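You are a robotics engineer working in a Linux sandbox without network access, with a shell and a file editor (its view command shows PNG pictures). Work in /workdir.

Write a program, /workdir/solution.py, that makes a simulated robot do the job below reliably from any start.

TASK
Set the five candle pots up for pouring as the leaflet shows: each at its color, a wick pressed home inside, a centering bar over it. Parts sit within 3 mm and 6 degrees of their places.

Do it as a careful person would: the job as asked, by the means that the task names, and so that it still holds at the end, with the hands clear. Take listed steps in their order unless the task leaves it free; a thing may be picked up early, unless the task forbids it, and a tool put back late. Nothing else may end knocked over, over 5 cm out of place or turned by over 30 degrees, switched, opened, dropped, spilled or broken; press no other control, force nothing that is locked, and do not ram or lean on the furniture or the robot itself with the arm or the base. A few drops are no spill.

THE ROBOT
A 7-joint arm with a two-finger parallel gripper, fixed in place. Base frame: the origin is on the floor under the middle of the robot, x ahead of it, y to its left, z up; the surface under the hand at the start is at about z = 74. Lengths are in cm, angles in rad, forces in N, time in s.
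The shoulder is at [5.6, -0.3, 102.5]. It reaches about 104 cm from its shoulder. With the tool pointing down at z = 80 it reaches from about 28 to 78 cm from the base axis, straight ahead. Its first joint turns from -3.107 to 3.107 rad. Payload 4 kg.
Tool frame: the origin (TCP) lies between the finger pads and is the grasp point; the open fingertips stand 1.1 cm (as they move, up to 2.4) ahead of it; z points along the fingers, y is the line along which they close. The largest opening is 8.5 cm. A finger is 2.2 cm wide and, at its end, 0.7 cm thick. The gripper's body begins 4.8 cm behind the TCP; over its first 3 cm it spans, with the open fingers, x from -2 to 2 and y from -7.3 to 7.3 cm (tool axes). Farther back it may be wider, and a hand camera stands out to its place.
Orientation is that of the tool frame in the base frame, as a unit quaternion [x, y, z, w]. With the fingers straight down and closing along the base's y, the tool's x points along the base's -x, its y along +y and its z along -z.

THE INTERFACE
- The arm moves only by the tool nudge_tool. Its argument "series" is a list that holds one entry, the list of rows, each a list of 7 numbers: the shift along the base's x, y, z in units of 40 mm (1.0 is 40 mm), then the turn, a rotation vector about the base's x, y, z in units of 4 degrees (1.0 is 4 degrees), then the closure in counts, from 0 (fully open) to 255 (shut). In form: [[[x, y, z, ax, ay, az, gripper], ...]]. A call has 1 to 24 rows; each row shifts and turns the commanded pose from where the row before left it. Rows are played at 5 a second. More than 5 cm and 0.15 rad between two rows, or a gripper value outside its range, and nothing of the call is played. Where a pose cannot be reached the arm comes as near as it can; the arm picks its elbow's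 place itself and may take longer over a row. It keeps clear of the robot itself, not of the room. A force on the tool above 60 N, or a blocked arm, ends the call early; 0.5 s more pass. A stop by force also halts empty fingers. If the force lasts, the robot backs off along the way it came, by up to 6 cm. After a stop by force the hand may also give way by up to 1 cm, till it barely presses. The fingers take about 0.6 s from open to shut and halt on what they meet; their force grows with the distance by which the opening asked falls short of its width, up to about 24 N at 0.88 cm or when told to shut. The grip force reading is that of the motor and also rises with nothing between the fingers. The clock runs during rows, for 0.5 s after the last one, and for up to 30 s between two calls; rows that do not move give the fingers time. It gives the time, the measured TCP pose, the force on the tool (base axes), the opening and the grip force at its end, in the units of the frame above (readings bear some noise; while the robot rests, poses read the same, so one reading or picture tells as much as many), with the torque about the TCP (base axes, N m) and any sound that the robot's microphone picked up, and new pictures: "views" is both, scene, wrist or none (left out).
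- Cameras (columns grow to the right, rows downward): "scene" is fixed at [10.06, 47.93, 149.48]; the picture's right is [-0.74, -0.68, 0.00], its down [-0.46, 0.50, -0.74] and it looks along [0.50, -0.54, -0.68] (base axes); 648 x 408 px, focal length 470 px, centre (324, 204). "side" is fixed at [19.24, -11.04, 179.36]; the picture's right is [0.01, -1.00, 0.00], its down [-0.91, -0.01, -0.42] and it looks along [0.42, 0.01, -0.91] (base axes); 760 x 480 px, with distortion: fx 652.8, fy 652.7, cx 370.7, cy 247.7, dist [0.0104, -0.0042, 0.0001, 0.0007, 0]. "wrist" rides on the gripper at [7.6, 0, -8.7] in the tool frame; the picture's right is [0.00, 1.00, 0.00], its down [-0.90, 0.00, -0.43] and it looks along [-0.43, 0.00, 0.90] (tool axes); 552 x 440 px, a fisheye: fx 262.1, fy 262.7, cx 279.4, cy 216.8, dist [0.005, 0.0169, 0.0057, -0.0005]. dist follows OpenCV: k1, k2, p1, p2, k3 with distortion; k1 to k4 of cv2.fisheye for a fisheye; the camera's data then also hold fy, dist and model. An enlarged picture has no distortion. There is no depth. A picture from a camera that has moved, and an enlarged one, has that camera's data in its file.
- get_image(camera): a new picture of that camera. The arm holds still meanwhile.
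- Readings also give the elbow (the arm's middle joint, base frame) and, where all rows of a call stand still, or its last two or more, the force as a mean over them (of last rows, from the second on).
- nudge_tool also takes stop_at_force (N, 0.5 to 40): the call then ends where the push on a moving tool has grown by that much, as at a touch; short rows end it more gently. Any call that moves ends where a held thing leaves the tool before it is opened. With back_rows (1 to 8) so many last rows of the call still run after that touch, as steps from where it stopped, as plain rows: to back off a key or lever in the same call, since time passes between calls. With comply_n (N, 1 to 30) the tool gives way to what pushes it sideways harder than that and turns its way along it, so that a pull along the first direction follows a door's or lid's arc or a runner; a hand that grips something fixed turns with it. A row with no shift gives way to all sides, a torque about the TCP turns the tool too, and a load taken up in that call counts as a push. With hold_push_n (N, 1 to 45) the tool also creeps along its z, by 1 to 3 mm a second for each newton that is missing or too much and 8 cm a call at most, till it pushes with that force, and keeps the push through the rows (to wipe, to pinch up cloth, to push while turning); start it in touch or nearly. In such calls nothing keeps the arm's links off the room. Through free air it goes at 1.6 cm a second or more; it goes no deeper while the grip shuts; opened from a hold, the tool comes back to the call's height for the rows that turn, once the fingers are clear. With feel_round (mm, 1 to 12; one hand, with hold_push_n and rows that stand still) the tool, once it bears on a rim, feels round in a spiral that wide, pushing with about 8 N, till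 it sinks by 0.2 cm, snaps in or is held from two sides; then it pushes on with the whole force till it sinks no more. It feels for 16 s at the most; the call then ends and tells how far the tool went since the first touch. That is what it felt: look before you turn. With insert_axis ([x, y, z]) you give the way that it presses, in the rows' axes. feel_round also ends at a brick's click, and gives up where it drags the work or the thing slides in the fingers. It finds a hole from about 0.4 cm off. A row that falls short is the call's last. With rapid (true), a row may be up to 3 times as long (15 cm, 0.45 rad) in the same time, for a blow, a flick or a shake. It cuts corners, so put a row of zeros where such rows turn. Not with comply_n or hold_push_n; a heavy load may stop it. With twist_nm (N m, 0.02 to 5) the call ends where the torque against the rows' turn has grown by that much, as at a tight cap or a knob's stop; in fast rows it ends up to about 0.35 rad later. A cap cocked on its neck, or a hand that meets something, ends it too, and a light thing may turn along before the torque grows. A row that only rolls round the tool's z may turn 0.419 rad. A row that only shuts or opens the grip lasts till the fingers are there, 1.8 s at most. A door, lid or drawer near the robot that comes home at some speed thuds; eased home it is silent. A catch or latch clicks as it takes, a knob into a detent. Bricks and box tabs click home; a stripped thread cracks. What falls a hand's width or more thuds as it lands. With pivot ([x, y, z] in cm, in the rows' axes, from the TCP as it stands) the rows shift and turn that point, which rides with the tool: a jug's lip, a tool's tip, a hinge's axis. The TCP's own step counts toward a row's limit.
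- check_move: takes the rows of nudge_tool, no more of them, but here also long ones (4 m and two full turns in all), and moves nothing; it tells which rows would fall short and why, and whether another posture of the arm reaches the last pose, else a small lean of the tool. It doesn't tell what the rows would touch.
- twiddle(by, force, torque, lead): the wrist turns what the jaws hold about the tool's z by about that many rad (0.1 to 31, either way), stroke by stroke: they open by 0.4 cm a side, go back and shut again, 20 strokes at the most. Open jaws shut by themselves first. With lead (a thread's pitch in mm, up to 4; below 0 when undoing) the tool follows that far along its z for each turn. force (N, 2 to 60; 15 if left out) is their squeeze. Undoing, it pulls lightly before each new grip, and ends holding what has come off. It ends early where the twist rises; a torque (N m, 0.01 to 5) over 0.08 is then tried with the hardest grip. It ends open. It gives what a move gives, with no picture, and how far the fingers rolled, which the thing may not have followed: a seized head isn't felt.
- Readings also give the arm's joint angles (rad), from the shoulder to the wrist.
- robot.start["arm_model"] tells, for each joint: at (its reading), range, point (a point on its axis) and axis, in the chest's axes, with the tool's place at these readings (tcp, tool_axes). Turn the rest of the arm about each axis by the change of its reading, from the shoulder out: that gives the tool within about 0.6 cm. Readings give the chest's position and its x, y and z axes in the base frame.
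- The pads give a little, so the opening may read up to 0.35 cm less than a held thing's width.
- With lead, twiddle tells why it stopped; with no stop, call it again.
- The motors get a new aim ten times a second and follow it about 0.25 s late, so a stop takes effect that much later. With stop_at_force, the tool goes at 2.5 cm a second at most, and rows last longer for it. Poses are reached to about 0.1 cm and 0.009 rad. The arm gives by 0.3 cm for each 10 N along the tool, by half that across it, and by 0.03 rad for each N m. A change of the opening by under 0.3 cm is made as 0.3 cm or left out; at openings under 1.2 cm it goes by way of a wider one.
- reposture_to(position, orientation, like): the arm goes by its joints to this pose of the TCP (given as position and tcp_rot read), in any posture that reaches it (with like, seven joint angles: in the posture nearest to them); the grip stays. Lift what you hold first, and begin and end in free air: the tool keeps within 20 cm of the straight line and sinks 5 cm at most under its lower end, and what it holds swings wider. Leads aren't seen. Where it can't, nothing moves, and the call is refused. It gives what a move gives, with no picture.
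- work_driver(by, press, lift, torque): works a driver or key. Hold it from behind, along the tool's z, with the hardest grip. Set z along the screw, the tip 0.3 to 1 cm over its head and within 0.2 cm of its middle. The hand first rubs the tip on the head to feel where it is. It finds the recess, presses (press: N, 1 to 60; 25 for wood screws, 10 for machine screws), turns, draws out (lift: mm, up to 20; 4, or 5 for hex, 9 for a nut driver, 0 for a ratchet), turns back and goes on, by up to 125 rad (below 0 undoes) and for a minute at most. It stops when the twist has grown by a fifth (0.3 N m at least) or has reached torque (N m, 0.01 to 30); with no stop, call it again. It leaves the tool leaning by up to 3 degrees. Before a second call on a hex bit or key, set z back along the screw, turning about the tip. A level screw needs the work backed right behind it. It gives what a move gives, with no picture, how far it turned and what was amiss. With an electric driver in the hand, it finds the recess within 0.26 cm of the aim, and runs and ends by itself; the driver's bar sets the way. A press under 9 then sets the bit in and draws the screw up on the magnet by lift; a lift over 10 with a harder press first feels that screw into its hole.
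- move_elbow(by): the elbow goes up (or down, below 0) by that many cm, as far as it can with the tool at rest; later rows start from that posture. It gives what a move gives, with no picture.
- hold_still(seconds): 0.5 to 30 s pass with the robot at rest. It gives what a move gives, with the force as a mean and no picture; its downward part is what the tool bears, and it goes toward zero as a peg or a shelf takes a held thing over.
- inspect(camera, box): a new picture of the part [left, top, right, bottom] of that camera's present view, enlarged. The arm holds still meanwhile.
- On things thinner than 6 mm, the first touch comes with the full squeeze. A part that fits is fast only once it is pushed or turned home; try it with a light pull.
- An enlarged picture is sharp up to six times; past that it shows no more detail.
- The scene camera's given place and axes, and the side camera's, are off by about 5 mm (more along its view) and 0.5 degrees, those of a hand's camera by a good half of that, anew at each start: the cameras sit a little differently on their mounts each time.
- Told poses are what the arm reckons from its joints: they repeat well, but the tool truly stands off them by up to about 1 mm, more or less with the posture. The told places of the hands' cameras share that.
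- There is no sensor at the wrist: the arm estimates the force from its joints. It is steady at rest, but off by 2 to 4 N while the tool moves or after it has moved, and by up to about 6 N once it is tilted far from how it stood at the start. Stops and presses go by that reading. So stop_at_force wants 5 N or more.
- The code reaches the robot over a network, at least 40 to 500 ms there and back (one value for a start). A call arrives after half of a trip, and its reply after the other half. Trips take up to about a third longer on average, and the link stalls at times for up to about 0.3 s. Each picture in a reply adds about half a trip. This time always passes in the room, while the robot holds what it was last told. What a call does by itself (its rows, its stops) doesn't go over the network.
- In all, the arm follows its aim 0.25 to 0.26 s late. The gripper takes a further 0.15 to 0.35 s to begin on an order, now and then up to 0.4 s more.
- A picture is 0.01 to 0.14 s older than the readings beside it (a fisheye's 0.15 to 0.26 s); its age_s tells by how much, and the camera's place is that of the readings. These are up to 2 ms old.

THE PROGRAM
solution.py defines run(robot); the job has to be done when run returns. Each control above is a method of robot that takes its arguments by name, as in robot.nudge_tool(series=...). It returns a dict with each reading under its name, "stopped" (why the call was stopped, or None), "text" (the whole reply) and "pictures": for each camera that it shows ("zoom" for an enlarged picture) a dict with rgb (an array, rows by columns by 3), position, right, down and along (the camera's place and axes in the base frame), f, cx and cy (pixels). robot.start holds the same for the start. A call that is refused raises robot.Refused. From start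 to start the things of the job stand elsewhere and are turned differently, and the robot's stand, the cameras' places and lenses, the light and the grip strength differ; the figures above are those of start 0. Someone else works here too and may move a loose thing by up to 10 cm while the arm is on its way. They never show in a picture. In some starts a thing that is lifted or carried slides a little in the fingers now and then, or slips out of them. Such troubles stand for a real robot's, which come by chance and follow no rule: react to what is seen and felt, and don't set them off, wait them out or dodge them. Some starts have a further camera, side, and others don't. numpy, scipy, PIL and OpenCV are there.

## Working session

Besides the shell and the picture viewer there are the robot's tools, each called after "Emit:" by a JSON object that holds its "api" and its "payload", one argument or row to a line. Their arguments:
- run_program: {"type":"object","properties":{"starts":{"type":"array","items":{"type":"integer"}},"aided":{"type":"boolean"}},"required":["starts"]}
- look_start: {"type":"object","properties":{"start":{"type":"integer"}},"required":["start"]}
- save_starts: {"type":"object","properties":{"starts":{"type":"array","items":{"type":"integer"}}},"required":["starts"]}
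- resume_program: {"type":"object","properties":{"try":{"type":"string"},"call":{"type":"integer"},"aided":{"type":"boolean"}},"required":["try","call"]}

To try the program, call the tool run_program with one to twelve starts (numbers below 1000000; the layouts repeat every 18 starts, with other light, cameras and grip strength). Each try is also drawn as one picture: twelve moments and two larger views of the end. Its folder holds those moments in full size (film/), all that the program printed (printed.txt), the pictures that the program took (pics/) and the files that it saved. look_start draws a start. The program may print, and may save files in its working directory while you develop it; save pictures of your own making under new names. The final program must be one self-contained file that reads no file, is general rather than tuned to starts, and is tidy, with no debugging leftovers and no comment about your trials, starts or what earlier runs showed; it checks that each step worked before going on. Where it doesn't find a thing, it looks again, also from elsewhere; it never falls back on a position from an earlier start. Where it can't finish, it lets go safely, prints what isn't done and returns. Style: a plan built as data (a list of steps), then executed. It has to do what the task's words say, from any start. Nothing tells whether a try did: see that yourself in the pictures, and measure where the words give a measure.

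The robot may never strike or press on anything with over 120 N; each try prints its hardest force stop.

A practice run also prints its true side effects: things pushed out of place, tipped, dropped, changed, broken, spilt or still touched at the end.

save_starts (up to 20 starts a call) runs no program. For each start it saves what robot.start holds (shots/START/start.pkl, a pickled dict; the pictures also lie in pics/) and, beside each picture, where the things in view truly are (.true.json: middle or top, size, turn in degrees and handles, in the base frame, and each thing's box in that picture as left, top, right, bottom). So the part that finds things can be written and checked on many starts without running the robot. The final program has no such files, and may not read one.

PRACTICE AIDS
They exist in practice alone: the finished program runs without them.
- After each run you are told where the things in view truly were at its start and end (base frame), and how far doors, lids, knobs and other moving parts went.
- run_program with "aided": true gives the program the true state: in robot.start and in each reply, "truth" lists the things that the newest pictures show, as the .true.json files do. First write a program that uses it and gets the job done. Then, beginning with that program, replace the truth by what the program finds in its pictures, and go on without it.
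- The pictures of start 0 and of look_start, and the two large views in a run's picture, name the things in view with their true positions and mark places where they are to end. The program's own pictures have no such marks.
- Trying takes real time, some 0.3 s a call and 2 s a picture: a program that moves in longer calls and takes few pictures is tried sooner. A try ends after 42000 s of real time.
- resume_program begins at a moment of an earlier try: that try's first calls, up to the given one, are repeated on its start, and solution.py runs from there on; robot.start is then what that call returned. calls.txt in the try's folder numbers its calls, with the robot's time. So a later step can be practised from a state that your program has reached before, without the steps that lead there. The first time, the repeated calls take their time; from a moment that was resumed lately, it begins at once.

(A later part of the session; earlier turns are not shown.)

```bash
cd /workdir && ls && cat src/p1_base.py
```

```text
my
pics
runs
shots
solution.py
src
start0
"""Sets five candle pots up for pouring: pots into the board, wicks into the pots, bars over the wicks.

Everything is found with the wrist camera, whose mount is first calibrated on the board's labels.
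Lengths are in cm, angles in rad, forces in N; heights of things are above the table.
"""
from collections import namedtuple
from dataclasses import dataclass
from functools import cached_property

import cv2
import numpy as np
from scipy import ndimage
from scipy.optimize import least_squares
from scipy.spatial.transform import Rotation

# ---------------------------------------------------------------- the things

TABLE_Z = 74.0
BOARD_TOP, BOARD_HALF_LENGTH, BOARD_FRONT, BOARD_BACK = 2.05, 21.5, -5.1, 3.9
SOCKET_PITCH, SOCKET_FLOOR = 8.4, 0.8
LABEL_AHEAD, LABEL_LENGTH, LABEL_WIDTH = 4.14, 5.2, 1.5
POT_RADIUS, POT_BORE, POT_HEIGHT, POT_FLOOR = 2.8, 2.5, 6.2, 0.5
WICK_LENGTH, WICK_RADIUS, TAB_RADIUS, TAB_TOP = 9.5, 0.16, 1.0, 0.15
STAND_LENGTH, STAND_WIDTH, STAND_TOP, STAND_FLOOR = 26.0, 4.4, 1.6, 0.8
BAR_LENGTH, BAR_WIDTH, BAR_HEIGHT, BAR_LUG, BAR_HOLE = 7.6, 1.8, 1.4, 0.3, 0.32
LEAFLET_WIDTH, LEAFLET_LENGTH, LEAFLET_LEAN, LEAFLET_FOOT = 42.0, 30.0, 0.52, 18.0
COLOURS = {"red", "cream", "teal", "yellow", "blue"}

X, Y, UP = np.eye(3)


# ---------------------------------------------------------------- geometry

def turn(vector):
    return Rotation.from_rotvec(vector).as_matrix()


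def rotation_vector(matrix):
    return Rotation.from_matrix(matrix).as_rotvec()


def heading(angle):
    return np.array([np.cos(angle), np.sin(angle), 0.0])


def bearing(vector):
    return float(np.arctan2(vector[1], vector[0]))


def wrap(angle, period=2 * np.pi):
    return (angle + period / 2) % period - period / 2


def unit(vector):
    return vector / np.maximum(np.linalg.norm(vector, axis=-1, keepdims=True), 1e-9)


def at_height(point, z):
    return np.array([point[0], point[1], z], float)


def apart(a, b):
    """The level distance of two points."""
    return float(np.hypot(a[0] - b[0], a[1] - b[1]))


@dataclass(frozen=True, eq=False)
class Pose:
    """A place and three axes (the matrix's columns)."""
    origin: np.ndarray
    axes: np.ndarray

    def __matmul__(self, other):
        return Pose(self.place(other.origin), self.axes @ other.axes)

    @property
    def inverse(self):
        return Pose(-self.origin @ self.axes, self.axes.T)

    @property
    def yaw(self):
        return bearing(self.axes[:, 0])

    @property
    def lean(self):
        return float(np.arccos(np.clip(self.axes[2, 2], -1, 1)))

    def place(self, local):
        return self.origin + np.asarray(local, float) @ self.axes.T

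    def local(self, points):
        return (np.asarray(points, float) - self.origin) @ self.axes

    def moved(self, shift):
        return Pose(self.origin + shift, self.axes)

    def at_height(self, z):
        return Pose(at_height(self.origin, z), self.axes)


def level(origin, yaw=0.0):
    return Pose(np.asarray(origin, float), turn(UP * yaw))


# ---------------------------------------------------------------- pictures

def lightness(rgb):
    return np.log(rgb.mean(-1) + 12.0)


def redness(rgb):
    return np.log((rgb[..., 0] + 12.0) / (rgb[..., 1] + 12.0))


def warmth(rgb):
    return np.log((rgb[..., 0] + rgb[..., 1] + 24.0) / (2 * rgb[..., 2] + 24.0))


def pixels(lens, local):
    """Where points given in the camera's axes lie in its picture (pixel i spans i to i + 1)."""
    x, y, z = local[..., 0], local[..., 1], local[..., 2]
    if lens.get("model") != "fisheye":
        z = np.maximum(z, 1e-3)
        return np.stack([lens["cx"] + lens["f"] * x / z, lens["cy"] + lens["f"] * y / z], -1)
    radius = np.hypot(x, y) + 1e-9
    angle = np.arctan2(radius, z)
    scale = angle * np.polyval([*lens["dist"][::-1], 1.0], angle ** 2) / radius
    return np.stack([lens["cx"] + lens["f"] * x * scale, lens["cy"] + lens["fy"] * y * scale], -1)


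def told_camera(picture):
    u, _, vt = np.linalg.svd(np.stack([picture["right"], picture["down"], picture["along"]], 1))
    return Pose(np.asarray(picture["position"], float), u @ vt)


Tones = namedtuple("Tones", "red warm light")
Plan = namedtuple("Plan", "red warm light valid points step")


class View:
    """A wrist picture and its camera; `mount` is the camera's shift and turn from its told place."""

    def __init__(self, picture, mount):
        self.picture = picture
        self.rgb = np.asarray(picture["rgb"], np.float32)
        self.told = told_camera(picture)
        self.remount(mount)

    def remount(self, mount):
        self.camera = self.told @ Pose(mount[:3], turn(mount[3:]))
        return self

    @cached_property
    def table(self):
        """The colour of the table in this picture."""
        rgb = self.rgb[::4, ::4]
        hue, saturation, _ = cv2.split(cv2.cvtColor(rgb / 255, cv2.COLOR_RGB2HSV))
        wooden = (hue > 28) & (hue < 50) & (saturation > 0.25) & (saturation < 0.6) & (rgb[..., 0] > 90)
        return np.median(rgb[wooden] if wooden.sum() > 50 else rgb.reshape(-1, 3), axis=0)

    def project(self, points):
        return pixels(self.picture, self.camera.local(points))

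    def sample(self, uv):
        uv = (uv - 0.5).astype(np.float32)
        return cv2.remap(self.rgb, uv[..., 0], uv[..., 1], cv2.INTER_LINEAR, borderMode=cv2.BORDER_REPLICATE)

    def tones(self, points):
        """How much redder, warmer and lighter than the table the picture is at rows of points."""
        rgb = self.sample(self.project(points if np.ndim(points) == 3 else [points])).reshape(np.shape(points))
        return Tones(*(tone(rgb) - tone(self.table) for tone in (redness, warmth, lightness)))

    def colour(self, points):
        """The pot colour that most of the points have, or None."""
        red, warm, light = np.median(self.tones(points), axis=1)
        if warm < -0.55:
            return "teal" if red < warm + 0.2 else "blue"
        if red > 0.26:
            return "red"
        if warm > 0.3:
            return "yellow"
        return "cream" if warm < -0.1 and red < -0.03 and light > -0.75 else None

    def inside(self, uv, margin=2):
        rows, columns = self.rgb.shape[:2]
        u, v = uv[..., 0], uv[..., 1]
        return (u > margin) & (u < columns - margin) & (v > margin) & (v < rows - margin)

    def clear(self, points):
        """Which points are in the picture, not behind the open fingers and not seen at too flat an angle."""
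        rays = unit(points - self.camera.origin)
        x, y, z = np.moveaxis(rays @ self.camera.axes, -1, 0)
        free = (y < 0.13 * z) | ((np.abs(x) < 0.32 * z) & (y < 0.6 * z))
        return self.inside(self.project(points)) & (z > 0.45) & (rays[..., 2] < -0.55) & free

    def plan(self, z, step, margin=3.0):
        """The level plane at z as it would look from above, as far as the picture shows it."""
        coarse = at_height(self.camera.origin, z) + np.mgrid[-60:61.0, -60:61.0, :1].reshape(3, -1).T
        shown = coarse[self.clear(coarse)]
        low, high = shown.min(0) - margin, shown.max(0) + margin
        x, y = np.mgrid[low[0]:high[0]:step, low[1]:high[1]:step]
        points = np.stack([x, y, np.full_like(x, z)], -1)
        return Plan(*self.tones(points), self.clear(points), points, step)


def peaks(score, least, spacing):
    """The row and column of local maxima, best first."""
    tops = np.argwhere((score == ndimage.maximum_filter(score, size=2 * spacing + 1)) & (score > least))
    kept = []
    for index in sorted(map(tuple, tops), key=lambda index: -score[index]):
        if all(apart(index, other) > spacing for other in kept):
            kept.append(index)
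    return kept


def ring(image, radius, step, count=24):
    """A plan image as read on a circle round each place: one layer for each point of the circle."""
    moves = [np.float32([[1, 0, y], [0, 1, x]]) for x, y, _ in circle_points(radius / step, count)]
    return np.stack([cv2.warpAffine(image.astype(np.float32), move, image.shape[::-1], borderMode=cv2.BORDER_REPLICATE,
                                    flags=cv2.INTER_LINEAR | cv2.WARP_INVERSE_MAP) for move in moves])


def circle_points(radius, count=24):
    return radius * np.array([heading(angle) for angle in (np.arange(count) + 0.5) * 2 * np.pi / count])


def box_mean(image, step, yaw, along, across):
    """The mean of a plan image over a turned rectangle, given by two spans, round each place."""
    size = int(np.hypot(max(map(abs, along)), max(map(abs, across))) / step) + 1
    x, y = np.mgrid[-size:size + 1, -size:size + 1] * step
    a, b = x * np.cos(yaw) + y * np.sin(yaw), y * np.cos(yaw) - x * np.sin(yaw)
    kernel = (np.clip(np.minimum(a - along[0], along[1] - a) / step + 0.5, 0, 1)
              * np.clip(np.minimum(b - across[0], across[1] - b) / step + 0.5, 0, 1))
    return cv2.filter2D(image.astype(np.float32), -1, (kernel / kernel.sum()).astype(np.float32),
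                        borderType=cv2.BORDER_REPLICATE)


def best_matches(plan, score_at, yaws, least, spacing):
    """The poses of the best matches of a pattern that is tried at several yaws."""
    scores = np.stack([score_at(yaw) for yaw in yaws])
    best, which = scores.max(0), scores.argmax(0)
    return [level(plan.points[index], yaws[which[index]]) for index in peaks(best, least, int(spacing / plan.step))]


# ---------------------------------------------------------------- fitting outlines to pictures

# An outline is a set of points on a thing's edges, in the thing's own axes, each with the edge's direction,
# the direction out of the shape, and the cue that tells how the picture changes on the way out.
Outline = namedtuple("Outline", "points tangents normals cues")
Edges = namedtuple("Edges", "uv normals scale found")
ANY, LIGHTER, DARKER = range(3)


def circle(z, radius, cue, count):
    out = circle_points(1.0, count)
    return Outline(UP * z + radius * out, np.cross(UP, out), out, np.full(count, cue))


def segment(start, end, out, cue, count):
    return Outline(np.linspace(start, end, count), np.tile(unit(np.subtract(end, start)), (count, 1)),
                   np.tile(out, (count, 1)), np.full(count, cue))


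def joined(*pieces):
    return type(pieces[0])(*map(np.concatenate, zip(*pieces)))


def only(outline, mask):
    return Outline(*(part[mask] for part in outline))


def edge_strengths(profiles, cues):
    """How well each spot on lines across an outline shows the edge that the line's cue names."""
    def slope(values):
        return 2 * ndimage.gaussian_filter1d(values, 2.2, axis=1, order=1)

    light = slope(np.sqrt(profiles.max(-1))) / 6
    change = np.linalg.norm(slope(np.sqrt(profiles)), axis=-1) / 10 + np.abs(slope(redness(profiles)))
    return np.stack([change, light, -light])[cues, np.arange(len(cues))]


def find_edges(view, outline, pose, reach):
    """For each point of an outline, its edge in the picture; the whole may lie up to `reach` off."""
    uv = view.project(pose.place(outline.points))
    along = unit(view.project(pose.place(outline.points + 0.01 * outline.tangents)) - uv)
    across = along[:, ::-1] * [1, -1]
    outward = ((view.project(pose.place(outline.points + 0.01 * outline.normals)) - uv) * across).sum(1)
    across *= np.where(outward < 0, -1.0, 1.0)[:, None]
    scale = view.picture["f"] / np.linalg.norm(pose.place(outline.points) - view.camera.origin, axis=1)
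    span = max(2.0, np.median(scale) * reach)
    offsets = np.arange(-1.5 * span - 4, 1.5 * span + 4.01, 0.5)
    lines = uv[:, None] + across[:, None] * offsets[None, :, None]
    strength = edge_strengths(np.mean([view.sample(lines + along[:, None] * k) for k in range(-2, 3)], 0), outline.cues)
    seen, each = view.inside(uv, 5), np.arange(len(uv))

    shifts = np.mgrid[-1:1:41j, -1:1:41j].reshape(2, -1) * span
    spots = np.rint((across @ shifts - offsets[0]) * 2).astype(int)
    votes = np.tanh(ndimage.maximum_filter1d(strength, int(span / 4) | 1, axis=1) / 0.05) * seen[:, None]
    expected = across @ shifts[:, np.take_along_axis(votes, spots, 1).sum(0).argmax()]

    nearness = np.exp(-0.5 * ((offsets - expected[:, None]) / max(1.5, 0.4 * span)) ** 2)
    best = np.clip((strength * nearness).argmax(1), 1, len(offsets) - 2)
    for _ in range(4):
        best = np.clip(best + np.argmax([strength[each, best + k] for k in (-1, 0, 1)], 0) - 1, 1, len(offsets) - 2)
    before, top, after = (strength[each, best + k] for k in (-1, 0, 1))
    offset = offsets[best] + 0.25 * np.clip((after - before) / (2 * top - before - after + 1e-9), -2, 2)
    return Edges(uv + across * offset[:, None], across, scale, seen & (top > 0.012))


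def misfit(view, outline, pose, edges):
    """How far each point of an outline lies from its edge, in cm."""
    return ((view.project(pose.place(outline.points)) - edges.uv) * edges.normals).sum(1) / edges.scale


def softened(residuals):
    """Residuals whose squares grow only slowly beyond 1, so that stray edges count little."""
    return np.sign(residuals) * np.sqrt(np.log1p(residuals ** 2))


def fit_pose(sights, guess, spread, reaches, frame=np.eye(3)):
    """The pose at which outlines fit their pictures, and which of their points the edges there bear out.

    `sights` pairs each view with its outline. `spread` tells how far the pose may lie from the guess: three
    shifts and three turns, in the axes `frame`. Each of `reaches` is a round of looking for edges.
    """
    spread = np.asarray(spread, float)
    free = np.eye(6)[spread > 0] * spread

    def posed(numbers):
        change = numbers @ free
        return Pose(guess.origin + frame @ change[:3], turn(frame @ change[3:]) @ guess.axes)

    def misfits(numbers):
        pose = posed(numbers)
        return np.concatenate([misfit(*sight, pose, edges) for sight, edges in zip(sights, all_edges)])

    best = np.zeros(len(free))
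    for reach in reaches:
        all_edges = [find_edges(*sight, posed(best), reach) for sight in sights]
        _, _, scale, found = joined(*all_edges)
        noise = max(reach / 5, 0.5 / np.median(scale))
        best = least_squares(lambda numbers: np.append(softened(misfits(numbers)[found] / noise), numbers),
                             best, max_nfev=25).x
    return posed(best), found & (np.abs(misfits(best)) < np.maximum(0.04, 1.0 / scale))
```

```bash
cd /workdir && cat src/p2_find.py
```

```text
# ---------------------------------------------------------------- the board, the wick stand and the leaflet

# The board's pose is the middle of its middle socket at the height of its top, with x pointing to its back.

def label_middle(index):
    return np.array([-LABEL_AHEAD, (index - 2) * SOCKET_PITCH, 0.0])


def label_edges(middle, side):
    long, short = middle + side * X * LABEL_WIDTH / 2, middle + side * Y * LABEL_LENGTH / 2
    return joined(segment(long - 2.2 * Y, long + 2.2 * Y, side * X, DARKER, 8),
                  segment(short - 0.45 * X, short + 0.45 * X, side * Y, DARKER, 5))


LABELS = joined(*(label_edges(label_middle(index), side) for index in range(5) for side in (-1, 1)))
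ON_TABLE = (1.0, 1.0, 0, 0, 0, 0.1)


def find_board(view):
    """The board, a dark strip with five differently coloured labels, and these colours; or None."""
    plan = view.plan(TABLE_Z + BOARD_TOP, 0.3)
    dark = np.where(plan.valid, plan.light < -0.4, 0.5)
    half = BOARD_HALF_LENGTH

    def score_at(yaw):
        return (1.5 * box_mean(dark, plan.step, yaw, (BOARD_FRONT, BOARD_BACK), (-half, half))
                - box_mean(dark, plan.step, yaw, (BOARD_FRONT - 1.5, BOARD_BACK + 1.5), (-half - 2, half + 2)))

    for guess in best_matches(plan, score_at, np.arange(-np.pi / 2, np.pi / 2, 0.04), 0.3, 2.5)[:3]:
        board, _ = fit_pose([(view, LABELS)], guess, ON_TABLE, (0.7, 0.5))
        colours = [view.colour(board.place(label_middle(index) + np.linspace(-2 * Y, 2 * Y, 7))) for index in range(5)]
        if set(colours) == COLOURS:
            return board, colours
    return None


def calibrate(views, board):
    """The board's pose and the camera's mount that explain the labels in all views, and the misfit left."""
    spread = np.array([1, 1, 0.05, 0.4, 0.4, 0.4, 0.01, 0.01, 0.01])

    def posed(numbers):
        return level(board.origin + [numbers[0], numbers[1], 0], board.yaw + numbers[2])

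    def misfits(numbers):
        return np.concatenate([misfit(view.remount(numbers[3:]), LABELS, posed(numbers), edges)[edges.found]
                               for view, edges in zip(views, found)])

    best = np.zeros(9)
    for reach in (1.2, 0.7, 0.4, 0.2, 0.12):
        found = [find_edges(view.remount(best[3:]), LABELS, posed(best), reach) for view in views]
        best = least_squares(lambda numbers: np.append(softened(misfits(numbers) * 4 / reach), numbers / spread),
                             best, x_scale=spread, max_nfev=20).x
    return posed(best), best[3:], float(np.median(np.abs(misfits(best))))


def find_leaflet(view):
    """The leaflet's pose (the middle of its lower edge, x to the back), or None."""
    plan = view.plan(TABLE_Z, 0.4)
    white = (plan.warm < -0.25) & (plan.light > -0.3)
    paper = plan.valid * (white * 1.0 - ((np.abs(plan.warm) < 0.2) & (plan.light > -0.6)))
    half = LEAFLET_WIDTH / 2

    def score_at(yaw):
        return (box_mean(paper, plan.step, yaw, (0, 2.5), (-half, half))
                - box_mean(paper, plan.step, yaw, (-2, 2.5), (-half - 4, half + 4)))

    return next((pose for pose in best_matches(plan, score_at, np.arange(-0.8, 0.8, 0.04), 0.8, 50)
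                 if view.clear(pose.place([(-half - 1) * Y, (half + 1) * Y])).all()), None)


def beech(plan):
    """Where a plan shows bare wood, and how much redder than the table it is there, as the stand and bars are."""
    wooden = plan.valid & (np.abs(plan.warm - 0.08) < 0.25) & (plan.light > -0.65) & (np.abs(plan.red) < 0.25)
    return wooden, np.where(wooden, np.clip(plan.red, -0.06, 0.14), 0.02)


def find_stand(view):
    """The wick stand's pose (the middle of its top, x along it), or None."""
    plan = view.plan(TABLE_Z + STAND_TOP, 0.4)
    _, red = beech(plan)
    long, wide = STAND_LENGTH / 2, STAND_WIDTH / 2

    def score_at(yaw):
        def mean(along, across):
            return box_mean(red, plan.step, yaw, along, across)

        return (np.minimum(mean((-long, long), (1.0, wide)) - mean((-long, long), (wide + 0.3, wide + 1.8)),
                           mean((-long, long), (-wide, -1.0)) - mean((-long, long), (-wide - 1.8, -wide - 0.3)))
                + 0.3 * np.minimum(mean((long - 1.5, long), (-wide, wide)) - mean((long, long + 2), (-wide, wide)),
                                   mean((-long, 1.5 - long), (-wide, wide)) - mean((-long - 2, -long), (-wide, wide))))

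    return next((pose for pose in best_matches(plan, score_at, np.arange(0, np.pi, 0.06), 0.038, 50)
                 if view.clear(pose.place([(-long - 1) * X, (long + 1) * X])).all()), None)


# ---------------------------------------------------------------- pots

# A pot's pose is the middle of its rim, with z pointing out of it.
POT_RIM = joined(circle(-0.08, POT_BORE, ANY, 48), circle(-0.08, POT_RADIUS, ANY, 48))


def pot_outline(eye):
    """The rim, the two sides, and the part of the foot that faces the camera."""
    facing = np.arccos(min(POT_RADIUS / apart(eye, UP), 1.0))
    if facing < 0.8:
        return POT_RIM
    foot = circle(0.08 - POT_HEIGHT, POT_RADIUS, ANY, 96)
    sides = [heading(bearing(eye) + side * facing) for side in (-1, 1)]
    return joined(POT_RIM, only(foot, foot.normals @ heading(bearing(eye)) > np.cos(facing)),
                  *(segment(POT_RADIUS * out - 3.0 * UP, POT_RADIUS * out - 5.8 * UP, out, ANY, 8) for out in sides))


def find_pots(view):
    """The pose and colour of each pot that stands on the table."""
    plan = view.plan(TABLE_Z + POT_HEIGHT, 0.2)
    light = cv2.GaussianBlur(plan.light, (0, 0), 0.5)
    rise = ring(light, 2.62, plan.step) - ring(light, 2.1, plan.step)
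    score = np.mean(rise / (np.abs(rise) + 0.1), axis=0) * plan.valid
    pots = []
    for index in peaks(score, 0.72, 15):
        pose = level(plan.points[index])
        rim = pose.place(circle_points(2.6))
        colour = view.colour(pose.place(circle_points(2.0)))
        if colour and view.clear(rim).all() and (colour != "cream" or view.colour(rim) == "cream"):
            pots.append((pose, colour))
    return pots


# ---------------------------------------------------------------- wicks

# A wick's pose is the middle of its tab's top, with z pointing along the wick.

def wick_outline(eye):
    return circle(0.0, TAB_RADIUS, ANY, 48)


def find_tabs(view):
    """The pose of each wick in the stand, by its grey tab with wood round it."""
    plan = view.plan(TABLE_Z + STAND_FLOOR + TAB_TOP, 0.15)
    grey = np.clip(-plan.warm / 0.35, 0, 1) * plan.valid
    score = ring(grey, 0.65, plan.step, 12).mean(0) * ring(beech(plan)[0], 1.7, plan.step, 12).mean(0)
    score = cv2.GaussianBlur(score, (0, 0), 1.5)
    return [level(plan.points[index]) for index in peaks(score, 0.68, 15)]


# ---------------------------------------------------------------- bars

# A bar's pose is the middle of its top, with x pointing along it.
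BAR_MOUTH = circle(0.0, BAR_HOLE, LIGHTER, 24)


def bar_outline(eye):
    """The hole, the edges of the top, and the lower edges of the faces that the camera sees."""
    parts = [BAR_MOUTH]
    for out, half, along, count in [(side * X, BAR_LENGTH / 2, 0.7 * Y, 8) for side in (-1, 1)] + [
            (side * Y, BAR_WIDTH / 2, 3.5 * X, 16) for side in (-1, 1)]:
        for drop in (0.0, BAR_HEIGHT - BAR_LUG)[:2 if eye @ out - half > 0.15 * eye[2] else 1]:
            middle = half * out - drop * UP
            parts.append(segment(middle - along, middle + along, out, ANY, count))
    return joined(*parts)


def find_bars(view):
    """The pose of each bar that lies on the table with its hole showing."""
    plan = view.plan(TABLE_Z + BAR_HEIGHT, 0.2)
    wooden, red = beech(plan)
    hole = ring(plan.light, 0.62, plan.step, 8).min(0) - cv2.GaussianBlur(plan.light, (0, 0), 0.7)
    bars = []
    for index in peaks(hole * plan.valid, 0.1, 5):
        scores = {yaw: bar_contrast(wooden, red, index, yaw, plan.step) for yaw in np.arange(0, np.pi, 0.04)}
        yaw = max(scores, key=scores.get)
        if scores[yaw] > 0.02:
            guess = level(plan.points[index], yaw)
            outline = bar_outline(guess.local(view.camera.origin))
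            bars.append(fit_pose([(view, outline)], guess, ON_TABLE, (0.3, 0.15))[0])
    return bars


def bar_contrast(wooden, red, index, yaw, step):
    """How much redder than what lies round it a bar-shaped patch of bare wood is."""
    def mean(image, along, across):
        grid = np.mgrid[along[0]:along[1]:12j, across[0]:across[1]:5j].reshape(2, -1)
        at = np.array(index)[:, None] + turn(UP * yaw)[:2, :2] @ grid / step
        return ndimage.map_coordinates(image, at, float, order=1, mode="nearest").mean()

    halves = [((-3.6, -0.6), (-0.7, 0.7)), ((0.6, 3.6), (-0.7, 0.7))]
    if min(mean(wooden, *half) for half in halves) < 0.85:
        return 0.0
    return (min(mean(red, *half) for half in halves)
            - 0.6 * max(mean(red, (-3.6, 3.6), span) for span in ((-2.6, -1.5), (1.5, 2.6)))
            - 0.4 * max(mean(red, span, (-0.7, 0.7)) for span in ((-5.5, -4.4), (4.4, 5.5))))
```

```bash
cd /workdir && cat src/p3_arm.py
```

```text
# ---------------------------------------------------------------- the arm

SHOULDER, UPPER_ARM, FOREARM, WRIST_TO_TCP = np.array([6.0, 0.0, 102.5]), 42.08, 31.43, 30.95
REACH, WRIST_BEND, FULL_OPENING, PAD_HALF_WIDTH = 72.2, 1.95, 8.53, 1.1
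HAND_CORNERS = np.array([[10.5, 0, -7.8], [-6.0, 0, -7.8], [2.0, 0, -3.4], [-2.0, 0, -3.4]])


class Mishap(Exception):
    """Something did not go as it should; the step can be tried again."""


def hand(origin, yaw, tilt=0.0):
    """The tool pointing down with its camera towards yaw, the fingers then tilted that way; they close level."""
    return Pose(np.asarray(origin, float), turn(UP * yaw) @ turn(-Y * tilt) @ np.diag([1.0, -1.0, -1.0]))


def azimuth(point):
    return bearing(point - SHOULDER)


def twist(tool):
    """How far the camera's side of the hand is turned from facing away from the robot."""
    return wrap(tool.yaw - azimuth(tool.origin))


def wrist(tool):
    return tool.place(-WRIST_TO_TCP * UP) - SHOULDER


def posture(tool):
    """The joint angles, elbow up; those of the wrist hold for a tool that points down."""
    reach = wrist(tool)
    elbow = np.arccos((reach @ reach - UPPER_ARM ** 2 - FOREARM ** 2) / (2 * UPPER_ARM * FOREARM))
    lift = (np.arctan2(np.hypot(*reach[:2]), reach[2])
            - np.arctan2(FOREARM * np.sin(elbow), UPPER_ARM + FOREARM * np.cos(elbow)))
    return [float(angle) for angle in (bearing(reach), lift, 0, elbow, 0, np.pi - lift - elbow, twist(tool))]


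def clears_table(tool):
    return tool.place(HAND_CORNERS)[:, 2].min() > TABLE_Z + 0.6


def reachable(tool):
    if not (30.0 < np.linalg.norm(wrist(tool)) < REACH and clears_table(tool)):
        return False
    swing, lift, _, elbow, *_ = posture(tool)
    forearm = heading(swing) * np.sin(lift + elbow) + UP * np.cos(lift + elbow)
    return forearm @ tool.axes[:, 2] > np.cos(WRIST_BEND)


def within_reach(tool):
    """The pose, lowered as far as it takes for the arm to reach it."""
    x, y, z = wrist(tool)
    highest = np.sqrt(max((REACH - 0.01) ** 2 - x * x - y * y, 0.0))
    return tool.moved(min(highest - z, 0.0) * UP)


def fingertips(opening):
    """How far the fingertips stand ahead of the TCP."""
    return np.sqrt(5.7 ** 2 - (opening / 2 - 0.62) ** 2) - 3.33


def turning(start, end):
    """The swing about the vertical that keeps the wrist within its range, and the rest of the turn."""
    swing = twist(end) + azimuth(end.origin) - twist(start) - azimuth(start.origin)
    return swing, rotation_vector(turn(-UP * swing) @ end.axes @ start.axes.T)


def blend(start, end, share):
    swing, rest = turning(start, end)
    return Pose(start.origin + share * (end.origin - start.origin),
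                turn(UP * swing * share) @ turn(rest * share) @ start.axes)


def paced(waypoints, stride):
    """Poses along straight lines through the waypoints, at most a stride apart and slow at both ends."""
    legs = list(zip(waypoints, waypoints[1:]))
    marks = np.cumsum([0.0] + [max(np.linalg.norm(end.origin - start.origin) / stride,
                                   sum(map(np.linalg.norm, turning(start, end))) / 0.13, 1e-6) for start, end in legs])
    shares = np.linspace(0, 1, int(np.ceil(1.5 * marks[-1])) + 1)[1:]
    spots = np.interp(shares ** 2 * (3 - 2 * shares) * marks[-1], marks, np.arange(len(marks))) * (1 - 1e-9)
    return [blend(*legs[int(spot)], spot % 1) for spot in spots]


class Arm:
    """The robot's controls and the camera's calibration.

    `aim` is the pose that the robot was last told. After a touch it is only known roughly (`touched`), until
    the next move through free air shows it.
    """

    def __init__(self, robot):
        self.robot, self.reading = robot, robot.start
        self.aim, self.touched, self.opening, self.heard = self.tool, False, FULL_OPENING, ""
        self.lens = robot.start["pictures"]["wrist"]
        self.camera_on_tool = self.tool.inverse @ told_camera(self.lens)
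        self.mount = np.zeros(6)

    @property
    def tool(self):
        return Pose(np.array(self.reading["position"], float), Rotation.from_quat(self.reading["tcp_rot"]).as_matrix())

    @property
    def width(self):
        return self.reading["width"]

    @property
    def contorted(self):
        _, _, upper_arm_roll, _, forearm_roll, *_ = self.reading["joint angles"]
        return max(abs(upper_arm_roll), abs(forearm_roll)) > 1.2

    def take_posture(self, tool):
        self.reading = self.robot.reposture_to(position=tool.origin.tolist(), like=posture(tool),
                                               orientation=Rotation.from_matrix(tool.axes).as_quat().tolist())
        self.aim = self.tool if self.reading["stopped"] else tool

    def play(self, poses, **options):
        """Plays a row for each pose; gives the reason if the robot stopped short."""
        closure = float(np.clip(255 * (1 - self.opening / FULL_OPENING), 0, 255))
        for first in range(0, len(poses), 24):
            rows, last = [], self.aim
            for pose in poses[first:first + 24]:
                rows.append([*((pose.origin - last.origin) / 4).tolist(),
                             *(np.degrees(rotation_vector(pose.axes @ last.axes.T)) / 4).tolist(), closure])
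                last = pose
            self.reading, self.aim = self.robot.nudge_tool(series=[rows], **options), last
            self.heard += str(self.reading.get("heard") or "")
            if self.reading["stopped"]:
                return self.reading["stopped"]
        return None

    def move(self, *legs, stride=4.0):
        """Moves through free air, pausing after each leg; a leg is a pose or a list of poses."""
        poses = [self.aim]
        for leg in legs:
            poses += paced([poses[-1], *(leg if isinstance(leg, list) else [leg])], stride)
        stopped = self.play(poses[1:] + poses[-1:])
        error = self.tool.inverse @ self.aim
        miss = np.linalg.norm(error.origin) + 8 * np.linalg.norm(rotation_vector(error.axes))
        short, self.touched = miss > (2.0 if self.touched else 0.8), bool(stopped)
        if miss > 0.3:
            self.aim = self.tool
        if stopped or short:
            raise Mishap(stopped or "the arm fell short")

    def rise(self, height):
        self.move(within_reach(self.aim.moved(height * UP)), stride=2.0)

    def lower(self, z, stride, force):
        """Goes straight down to z, or until the tool meets that much force; tells whether it did."""
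        heights = np.linspace(self.aim.origin[2], z, int(abs(self.aim.origin[2] - z) / stride) + 2)[1:]
        stopped = self.play([self.aim.at_height(height) for height in heights], stop_at_force=force)
        if stopped:
            self.aim, self.touched = self.aim.at_height(self.tool.origin[2]), True
            if "force" not in stopped:
                raise Mishap(stopped)
        return bool(stopped)

    def feel_down(self, radius, force):
        """Feels round for a hole under what the fingers hold, and pushes it in."""
        self.play([self.aim] * 3, hold_push_n=force, feel_round=10 * radius, insert_axis=[0, 0, -1])
        self.aim, self.touched = Pose(self.tool.origin, self.aim.axes), True

    def align(self, point, target):
        """Shifts the tool until a point that rides with it is at the target, as exactly as the arm can."""
        for _ in range(2):
            error = target - self.tool.place(point)
            if np.abs(error[:2]).max() > 0.05 or abs(error[2]) > 0.15:
                self.move(self.aim.moved(error), stride=1.0)

    def grip(self, opening):
        self.opening = opening
        self.play([self.aim] * 2)

    def view(self):
        return View(self.robot.get_image(camera="wrist")["pictures"]["wrist"], self.mount)

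    def zoom(self, points):
        """An enlarged picture that holds the points."""
        uv = pixels(self.lens, (self.tool @ self.camera_on_tool).local(points))
        size = np.array(self.lens["rgb"].shape[1::-1])
        uv = np.clip(uv, 0, size)
        middle, half = (uv.min(0) + uv.max(0)) / 2, np.maximum(np.ptp(uv, axis=0) / 2 + 14, 42)
        box = np.concatenate([np.maximum(middle - half, 0), np.minimum(middle + half, size)])
        return View(self.robot.inspect(camera="wrist", box=box.tolist())["pictures"]["zoom"], self.mount)


# ---------------------------------------------------------------- keeping clear of things

class Solid(namedtuple("Solid", "pose low high round", defaults=[False])):
    """A box between two corners in a pose's axes, or the cylinder round its z axis."""

    @property
    def middle(self):
        return self.pose.place(np.add(self.low, self.high) / 2)

    def distance(self, points):
        local = self.pose.local(points)
        gaps = np.maximum(self.low - local, local - self.high)
        if self.round:
            gaps[..., :2] = np.hypot(local[..., :1], local[..., 1:2]) - self.high[0]
            gaps[..., 1] = np.minimum(gaps[..., 1], 0)
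        return np.linalg.norm(np.maximum(gaps, 0), axis=-1) + np.minimum(gaps.max(-1), 0)

    def skin(self, spacing=1.0):
        """Points all over its surface."""
        ticks = [np.linspace(a, b, int(np.ceil((b - a) / spacing)) + 1) for a, b in zip(self.low, self.high)]
        points = np.stack(np.meshgrid(*ticks), -1).reshape(-1, 3)
        points = points[((points == self.low) | (points == self.high)).any(1)]
        if self.round:
            points[:, :2] = unit(points[:, :2]) * np.abs(points[:, :2]).max(1, keepdims=True)
        return self.pose.place(points)


def hand_skin(opening):
    """Points all over the fingers, the palm, the camera and the wrist, in the tool's axes."""
    tip, inner = fingertips(opening), opening / 2
    half = [((-PAD_HALF_WIDTH, inner, tip - 3.8), (PAD_HALF_WIDTH, inner + 0.75, tip), 0.8),
            ((-0.9, inner + 0.7, tip - 4.5), (0.9, inner + 1.7, tip - 1.2), 1.0),
            ((-2.0, inner, -5.0), (2.0, inner + 3.2, min(tip - 4.3, -3.4)), 1.4),
            ((-2.0, 0.0, -8.0), (2.0, max(inner + 3.2, 6.5), -4.8), 1.6),
            ((-6.0, 0.0, -13.0), (10.5, 2.2, -7.8), 1.8),
            ((-4.6, 0.0, -36.0), (4.6, 4.8, -8.0), 2.5)]
    points = np.concatenate([Solid(level(np.zeros(3)), low, high).skin(spacing) for low, high, spacing in half])
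    return np.concatenate([points, points * [1, -1, 1]])


def clearance(solids, points):
    return min(solid.distance(points).min() for solid in solids)


class Relief:
    """How high things stand within a finger's width of each spot of the table."""
    step, corner, shape = 0.5, np.array([-20.0, -110.0]), (300, 440)

    def __init__(self, solids):
        points = np.concatenate([solid.skin() for solid in solids])
        heights = np.full(self.shape, TABLE_Z, np.float32)
        np.maximum.at(heights, self.cells(points), points[:, 2])
        self.heights = cv2.dilate(heights, cv2.getStructuringElement(cv2.MORPH_ELLIPSE, (7, 7)))

    def cells(self, points):
        return tuple(np.clip((points[..., axis] - self.corner[axis]) / self.step, 0, self.shape[axis] - 1).astype(int)
                     for axis in (0, 1))

    def under(self, points):
        return self.heights[self.cells(points)]


def tracks(start, goal, shares):
    """Level lines between two points: the straight one, and those by way of a lane across the table."""
    start, goal = at_height(start, 0), at_height(goal, 0)
    lines = [[start, goal]] + [[start, *([x, start[1] + share * (goal[1] - start[1]), 0] for share in lane), goal]
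                               for x in np.arange(41.0, 85.0, 3.0) for lane in ((0, 1), (0, 0.5), (0.5, 1), (0.5,))]
    for corners in map(np.array, lines):
        marks = np.append(0, np.cumsum(np.linalg.norm(np.diff(corners, axis=0), axis=1) + 1e-6))
        yield marks[-1], np.stack([np.interp(shares * marks[-1], marks, values) for values in corners.T], 1)


def find_way(start, goal, skin, relief, headroom, cruise, loaded):
    """Poses from above the start to above the goal, at which the skin passes everything with that headroom.

    Where the arm reaches, the skin also stays above the height `cruise`. Short ways are preferred, and with
    a load those that run low over the bare table.
    """
    shares = np.linspace(0, 1, 40)
    turns = [blend(start, goal, share).axes for share in shares]
    offsets = np.stack([skin @ axes.T for axes in turns]).astype(np.float32)
    cruising = cruise - offsets[..., 2].min(1)
    ways = []
    for length, track in tracks(start.origin, goal.origin, shares):
        least = (relief.under(track[:, None].astype(np.float32) + offsets) - offsets[..., 2]).max(1)
        least = ndimage.maximum_filter1d(least, 3)
        wanted = np.maximum(least + headroom, cruising)
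        wanted[[0, -1]] = np.maximum(wanted[[0, -1]], [start.origin[2], goal.origin[2]])
        heights = (wanted - 1.2 * length * np.abs(shares[:, None] - shares)).max(1)
        risk = np.mean(0.25 * (heights - heights.min()) + 3.0 * (relief.under(track) > TABLE_Z + 0.1))
        ways.append((length * (1 + loaded * risk) + 2 * heights.max(), track + heights[:, None] * UP, least))
    for _, track, least in sorted(ways, key=lambda way: way[0]):
        way = [within_reach(Pose(origin, axes)) for origin, axes in zip(track, turns)]
        if all(reachable(pose) and pose.origin[2] > z + 0.5 * headroom for pose, z in zip(way, least)):
            return way
    raise Mishap("there is no clear way")
```

```bash
cd /workdir && cat src/p4_room.py
```

```text
# ---------------------------------------------------------------- the parts

# A place to hold a part by: how unwelcome it is, a point of the part and how far behind the fingertips it is
# to lie, the hand's yaw, the opening to come with, and the width held.
Hold = namedtuple("Hold", "cost point depth yaw opening width")
Grip = namedtuple("Grip", "cost tool opening width")


@dataclass(eq=False)
class Part:
    """A pot, wick or bar. A wick or bar that is in its place has the colour of its pot."""
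    pose: Pose
    colour: str = None
    placed: bool = False

    def solid(self, pose=None):
        return Solid(pose or self.pose, *self.shape)

    def stands_on_table(self):
        return self.pose.lean < 0.07 and abs(self.pose.origin[2] + self.shape[0][2] - TABLE_Z) < 0.25

    def fit(self, views, guess, spread, reach, frame=np.eye(3)):
        sights = [(view, self.outline(guess.local(view.camera.origin))) for view in views]
        return fit_pose(sights, guess, spread, (reach, reach / 2, 0.12, 0.06), frame)

    def yaws(self):
        """The hand's yaws, with their costs, at which the fingers close across the axis of a round part."""
        if self.pose.lean < 0.1:
            return [(0.15 * abs(side), azimuth(self.pose.origin) + side) for side in np.arange(-1.5, 1.6, 0.25)]
        return [(0.0, bearing(self.pose.axes[:, 2]) + side) for side in (0.0, np.pi)]

    def grips(self):
        """The ways to take it that the arm can reach; those that let it be stood upright cost least."""
        floor = max(self.solid().skin()[:, 2].min(), TABLE_Z) + 0.1 + self.underside * (self.pose.lean < 0.1)
        for hold in self.holds():
            tip = fingertips(hold.width)
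            for tilt in np.arange(-0.8 if self.pose.lean > 0.1 else 0.0, 1.0, 0.05):
                tool = hand(hold.point, hold.yaw, tilt) @ level((hold.depth - tip) * UP)
                lift = max(floor - tool.place([[side * PAD_HALF_WIDTH, 0, tip] for side in (-1, 1)])[:, 2].min(), 0)
                tool = tool.moved(lift * UP)
                if abs(twist(tool)) < 2.4 and reachable(tool) and reachable(tool.moved(self.lift * UP)):
                    cost = abs(tilt)
                    if self.pose.lean > 0.1:
                        lean, resting = self.rest(self.seized(tool, hold.width))
                        cost = abs(lean) + max(cost, np.pi - resting.lean) + 0.5 * lift
                    yield Grip(hold.cost + cost + 0.1 * abs(twist(tool)), tool, hold.opening, hold.width)

    def seized(self, tool, width):
        """Its pose in the tool's axes, once the fingers have centred and squared it."""
        held = tool.inverse @ self.pose
        x, _, z = held.axes[:, 2]
        axes = turn(Y * np.arctan2(x, z)) @ turn(UP * (np.pi / 2 if width == BAR_LENGTH else np.pi))
        return Pose(held.origin * [1, 0, 1], axes)

    def rest(self, held):
        """The least lean with which it can be put down as it is held, and the tool's pose for that at the origin."""
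        x, _, z = held.axes[:, 2]
        options = []
        for lean in (0.0, np.pi / 2, -np.pi / 2, np.pi):
            tilt = wrap(np.arctan2(x, -z) - lean)
            tool = hand(np.zeros(3), 0.0, tilt)
            solid = self.solid(tool @ held)
            tool = tool.moved(TABLE_Z * UP - at_height(solid.middle, solid.skin(3.0)[:, 2].min()))
            if abs(tilt) < 1.25 and clears_table(tool):
                return lean, tool
            options.append((abs(tilt), lean, tool))
        return min(options, key=lambda option: option[0])[1:]


class Pot(Part):
    name, look_from, lift, headroom, underside = "pot", 13.0, 9.0, 2.0, 0.0
    shape = (-POT_RADIUS, -POT_RADIUS, -POT_HEIGHT), (POT_RADIUS, POT_RADIUS, 0.0), True
    outline = staticmethod(pot_outline)

    def holds(self):
        point = self.pose.place((-1.3 if self.pose.lean < 0.1 else -2.0) * UP)
        return [Hold(cost + extra, point, 1.9, yaw, opening, 2 * POT_RADIUS)
                for cost, yaw in self.yaws() for extra, opening in ((0.0, 7.2), (0.4, 6.4))]


class Wick(Part):
    name, look_from, lift, headroom, underside = "wick", 15.0, 7.5, 3.2, 0.0
    shape = (-TAB_RADIUS, -TAB_RADIUS, -TAB_TOP), (TAB_RADIUS, TAB_RADIUS, WICK_LENGTH - TAB_TOP), True
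    outline = staticmethod(wick_outline)

    def holds(self):
        spots = ((0.0, 6.2), (0.5, 7.8)) if self.pose.lean < 0.1 else ((0.0, 3.2), (0.0, 4.7), (0.1, 6.2), (0.3, 8.2))
        return [Hold(cost + extra, self.pose.place(height * UP), 0.5, yaw, 2.5, 2 * WICK_RADIUS)
                for cost, yaw in self.yaws() for extra, height in spots]


class Bar(Part):
    name, look_from, lift, headroom, underside = "bar", 11.0, 6.0, 2.0, BAR_LUG
    shape = (-BAR_LENGTH / 2, -BAR_WIDTH / 2, -BAR_HEIGHT), (BAR_LENGTH / 2, BAR_WIDTH / 2, 0.0), False
    outline = staticmethod(bar_outline)

    def holds(self):
        """Across it, in the middle or beside it; or by its ends, to bring it nearer or to roll it over."""
        ways = []
        if abs(self.pose.axes[2, 1]) < 0.35:
            ways += [(cost, along, 1.0, 0.0, opening, BAR_WIDTH) for cost, along, opening in
                     ((0.0, 0.0, 3.6), (0.3, 0.0, 2.7), (0.5, 1.2, 2.7), (0.5, -1.2, 2.7))]
        if abs(self.pose.axes[2, 0]) < 0.2:
            ways = ways * (self.pose.lean < 1.0) + [(0.75, 0.0, 0.4, np.pi / 2, FULL_OPENING, BAR_LENGTH)]
        return [Hold(cost, self.pose.place([along, 0, -0.55]), depth, self.pose.yaw + swing + side, opening, width)
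                for cost, along, depth, swing, opening, width in ways for side in (0.0, np.pi)]


# ---------------------------------------------------------------- the room

class Room:
    """What is known to stand on the table."""

    def __init__(self, board, colours):
        self.board, self.colours = board, colours
        self.stand = self.leaflet = None
        self.parts = []

    def socket(self, colour):
        """The pose that the pot of a colour is to have."""
        rim = SOCKET_FLOOR + POT_HEIGHT - BOARD_TOP
        return self.board @ level([0.0, (self.colours.index(colour) - 2) * SOCKET_PITCH, rim])

    def loose(self, kind, colour=None):
        return [part for part in self.parts
                if isinstance(part, kind) and not part.placed and colour in (None, part.colour)]

    def placed(self, kind, colour):
        return next((part for part in self.parts
                     if isinstance(part, kind) and part.placed and part.colour == colour), None)

    def tall_things_known(self):
        return all(sum(isinstance(part, kind) for part in self.parts) >= len(COLOURS) for kind in (Pot, Wick))

    def board_solid(self):
        return Solid(self.board, (BOARD_FRONT, -BOARD_HALF_LENGTH, -BOARD_TOP), (BOARD_BACK, BOARD_HALF_LENGTH, 0.0))

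    def leaflet_solids(self):
        if not self.leaflet:
            return []
        half, sheet = LEAFLET_WIDTH / 2, self.leaflet @ Pose(np.zeros(3), turn(Y * LEAFLET_LEAN))
        return [Solid(sheet, (-0.3, -half, 0.0), (1.5, half, LEAFLET_LENGTH)),
                Solid(self.leaflet, (0.0, -half, 0.0), (LEAFLET_FOOT, half, 0.5))]

    def stand_solids(self):
        long, wide = STAND_LENGTH / 2, STAND_WIDTH / 2
        return [Solid(self.stand, (-long, -wide, -STAND_TOP), (long, wide, 0.0))] if self.stand else []

    def solids(self, but=None):
        return [self.board_solid(), *self.leaflet_solids(), *self.stand_solids(),
                *(part.solid() for part in self.parts if part is not but)]

    def hidden(self, view, pose):
        """Whether what seems to be a loose part is really on or behind something fixed or finished."""
        solids = [self.board_solid(), *self.leaflet_solids(), *(part.solid() for part in self.parts if part.placed)]
        return clearance(solids, np.linspace(pose.origin, view.camera.origin, 60)) < 0.1

    def grounded(self, view, tab):
        """A tab that is not in the stand lies farther along the line of sight, on the table."""
        if not self.stand or clearance(self.stand_solids(), tab.origin) < 1.5:
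            return tab
        sight = tab.origin - view.camera.origin
        return tab.moved(sight * STAND_FLOOR / -sight[2])

    def update(self, view):
        """Takes in what a picture shows; gives the loose parts that it does."""
        self.leaflet = find_leaflet(view) or self.leaflet
        self.stand = find_stand(view) or self.stand
        found = ([Pot(pose, colour) for pose, colour in find_pots(view) if not self.placed(Pot, colour)]
                 + [Wick(self.grounded(view, pose)) for pose in find_tabs(view)]
                 + [Bar(pose) for pose in find_bars(view)])
        seen = []
        for new in found:
            if self.hidden(view, new.pose):
                continue
            old = next((part for part in self.loose(type(new), new.colour)
                        if new.colour or apart(part.pose.origin, new.pose.origin) < 2.0), None)
            if old is None:
                self.parts.append(old := new)
            if old not in seen:
                old.pose = new.pose
                seen.append(old)
        return seen
```

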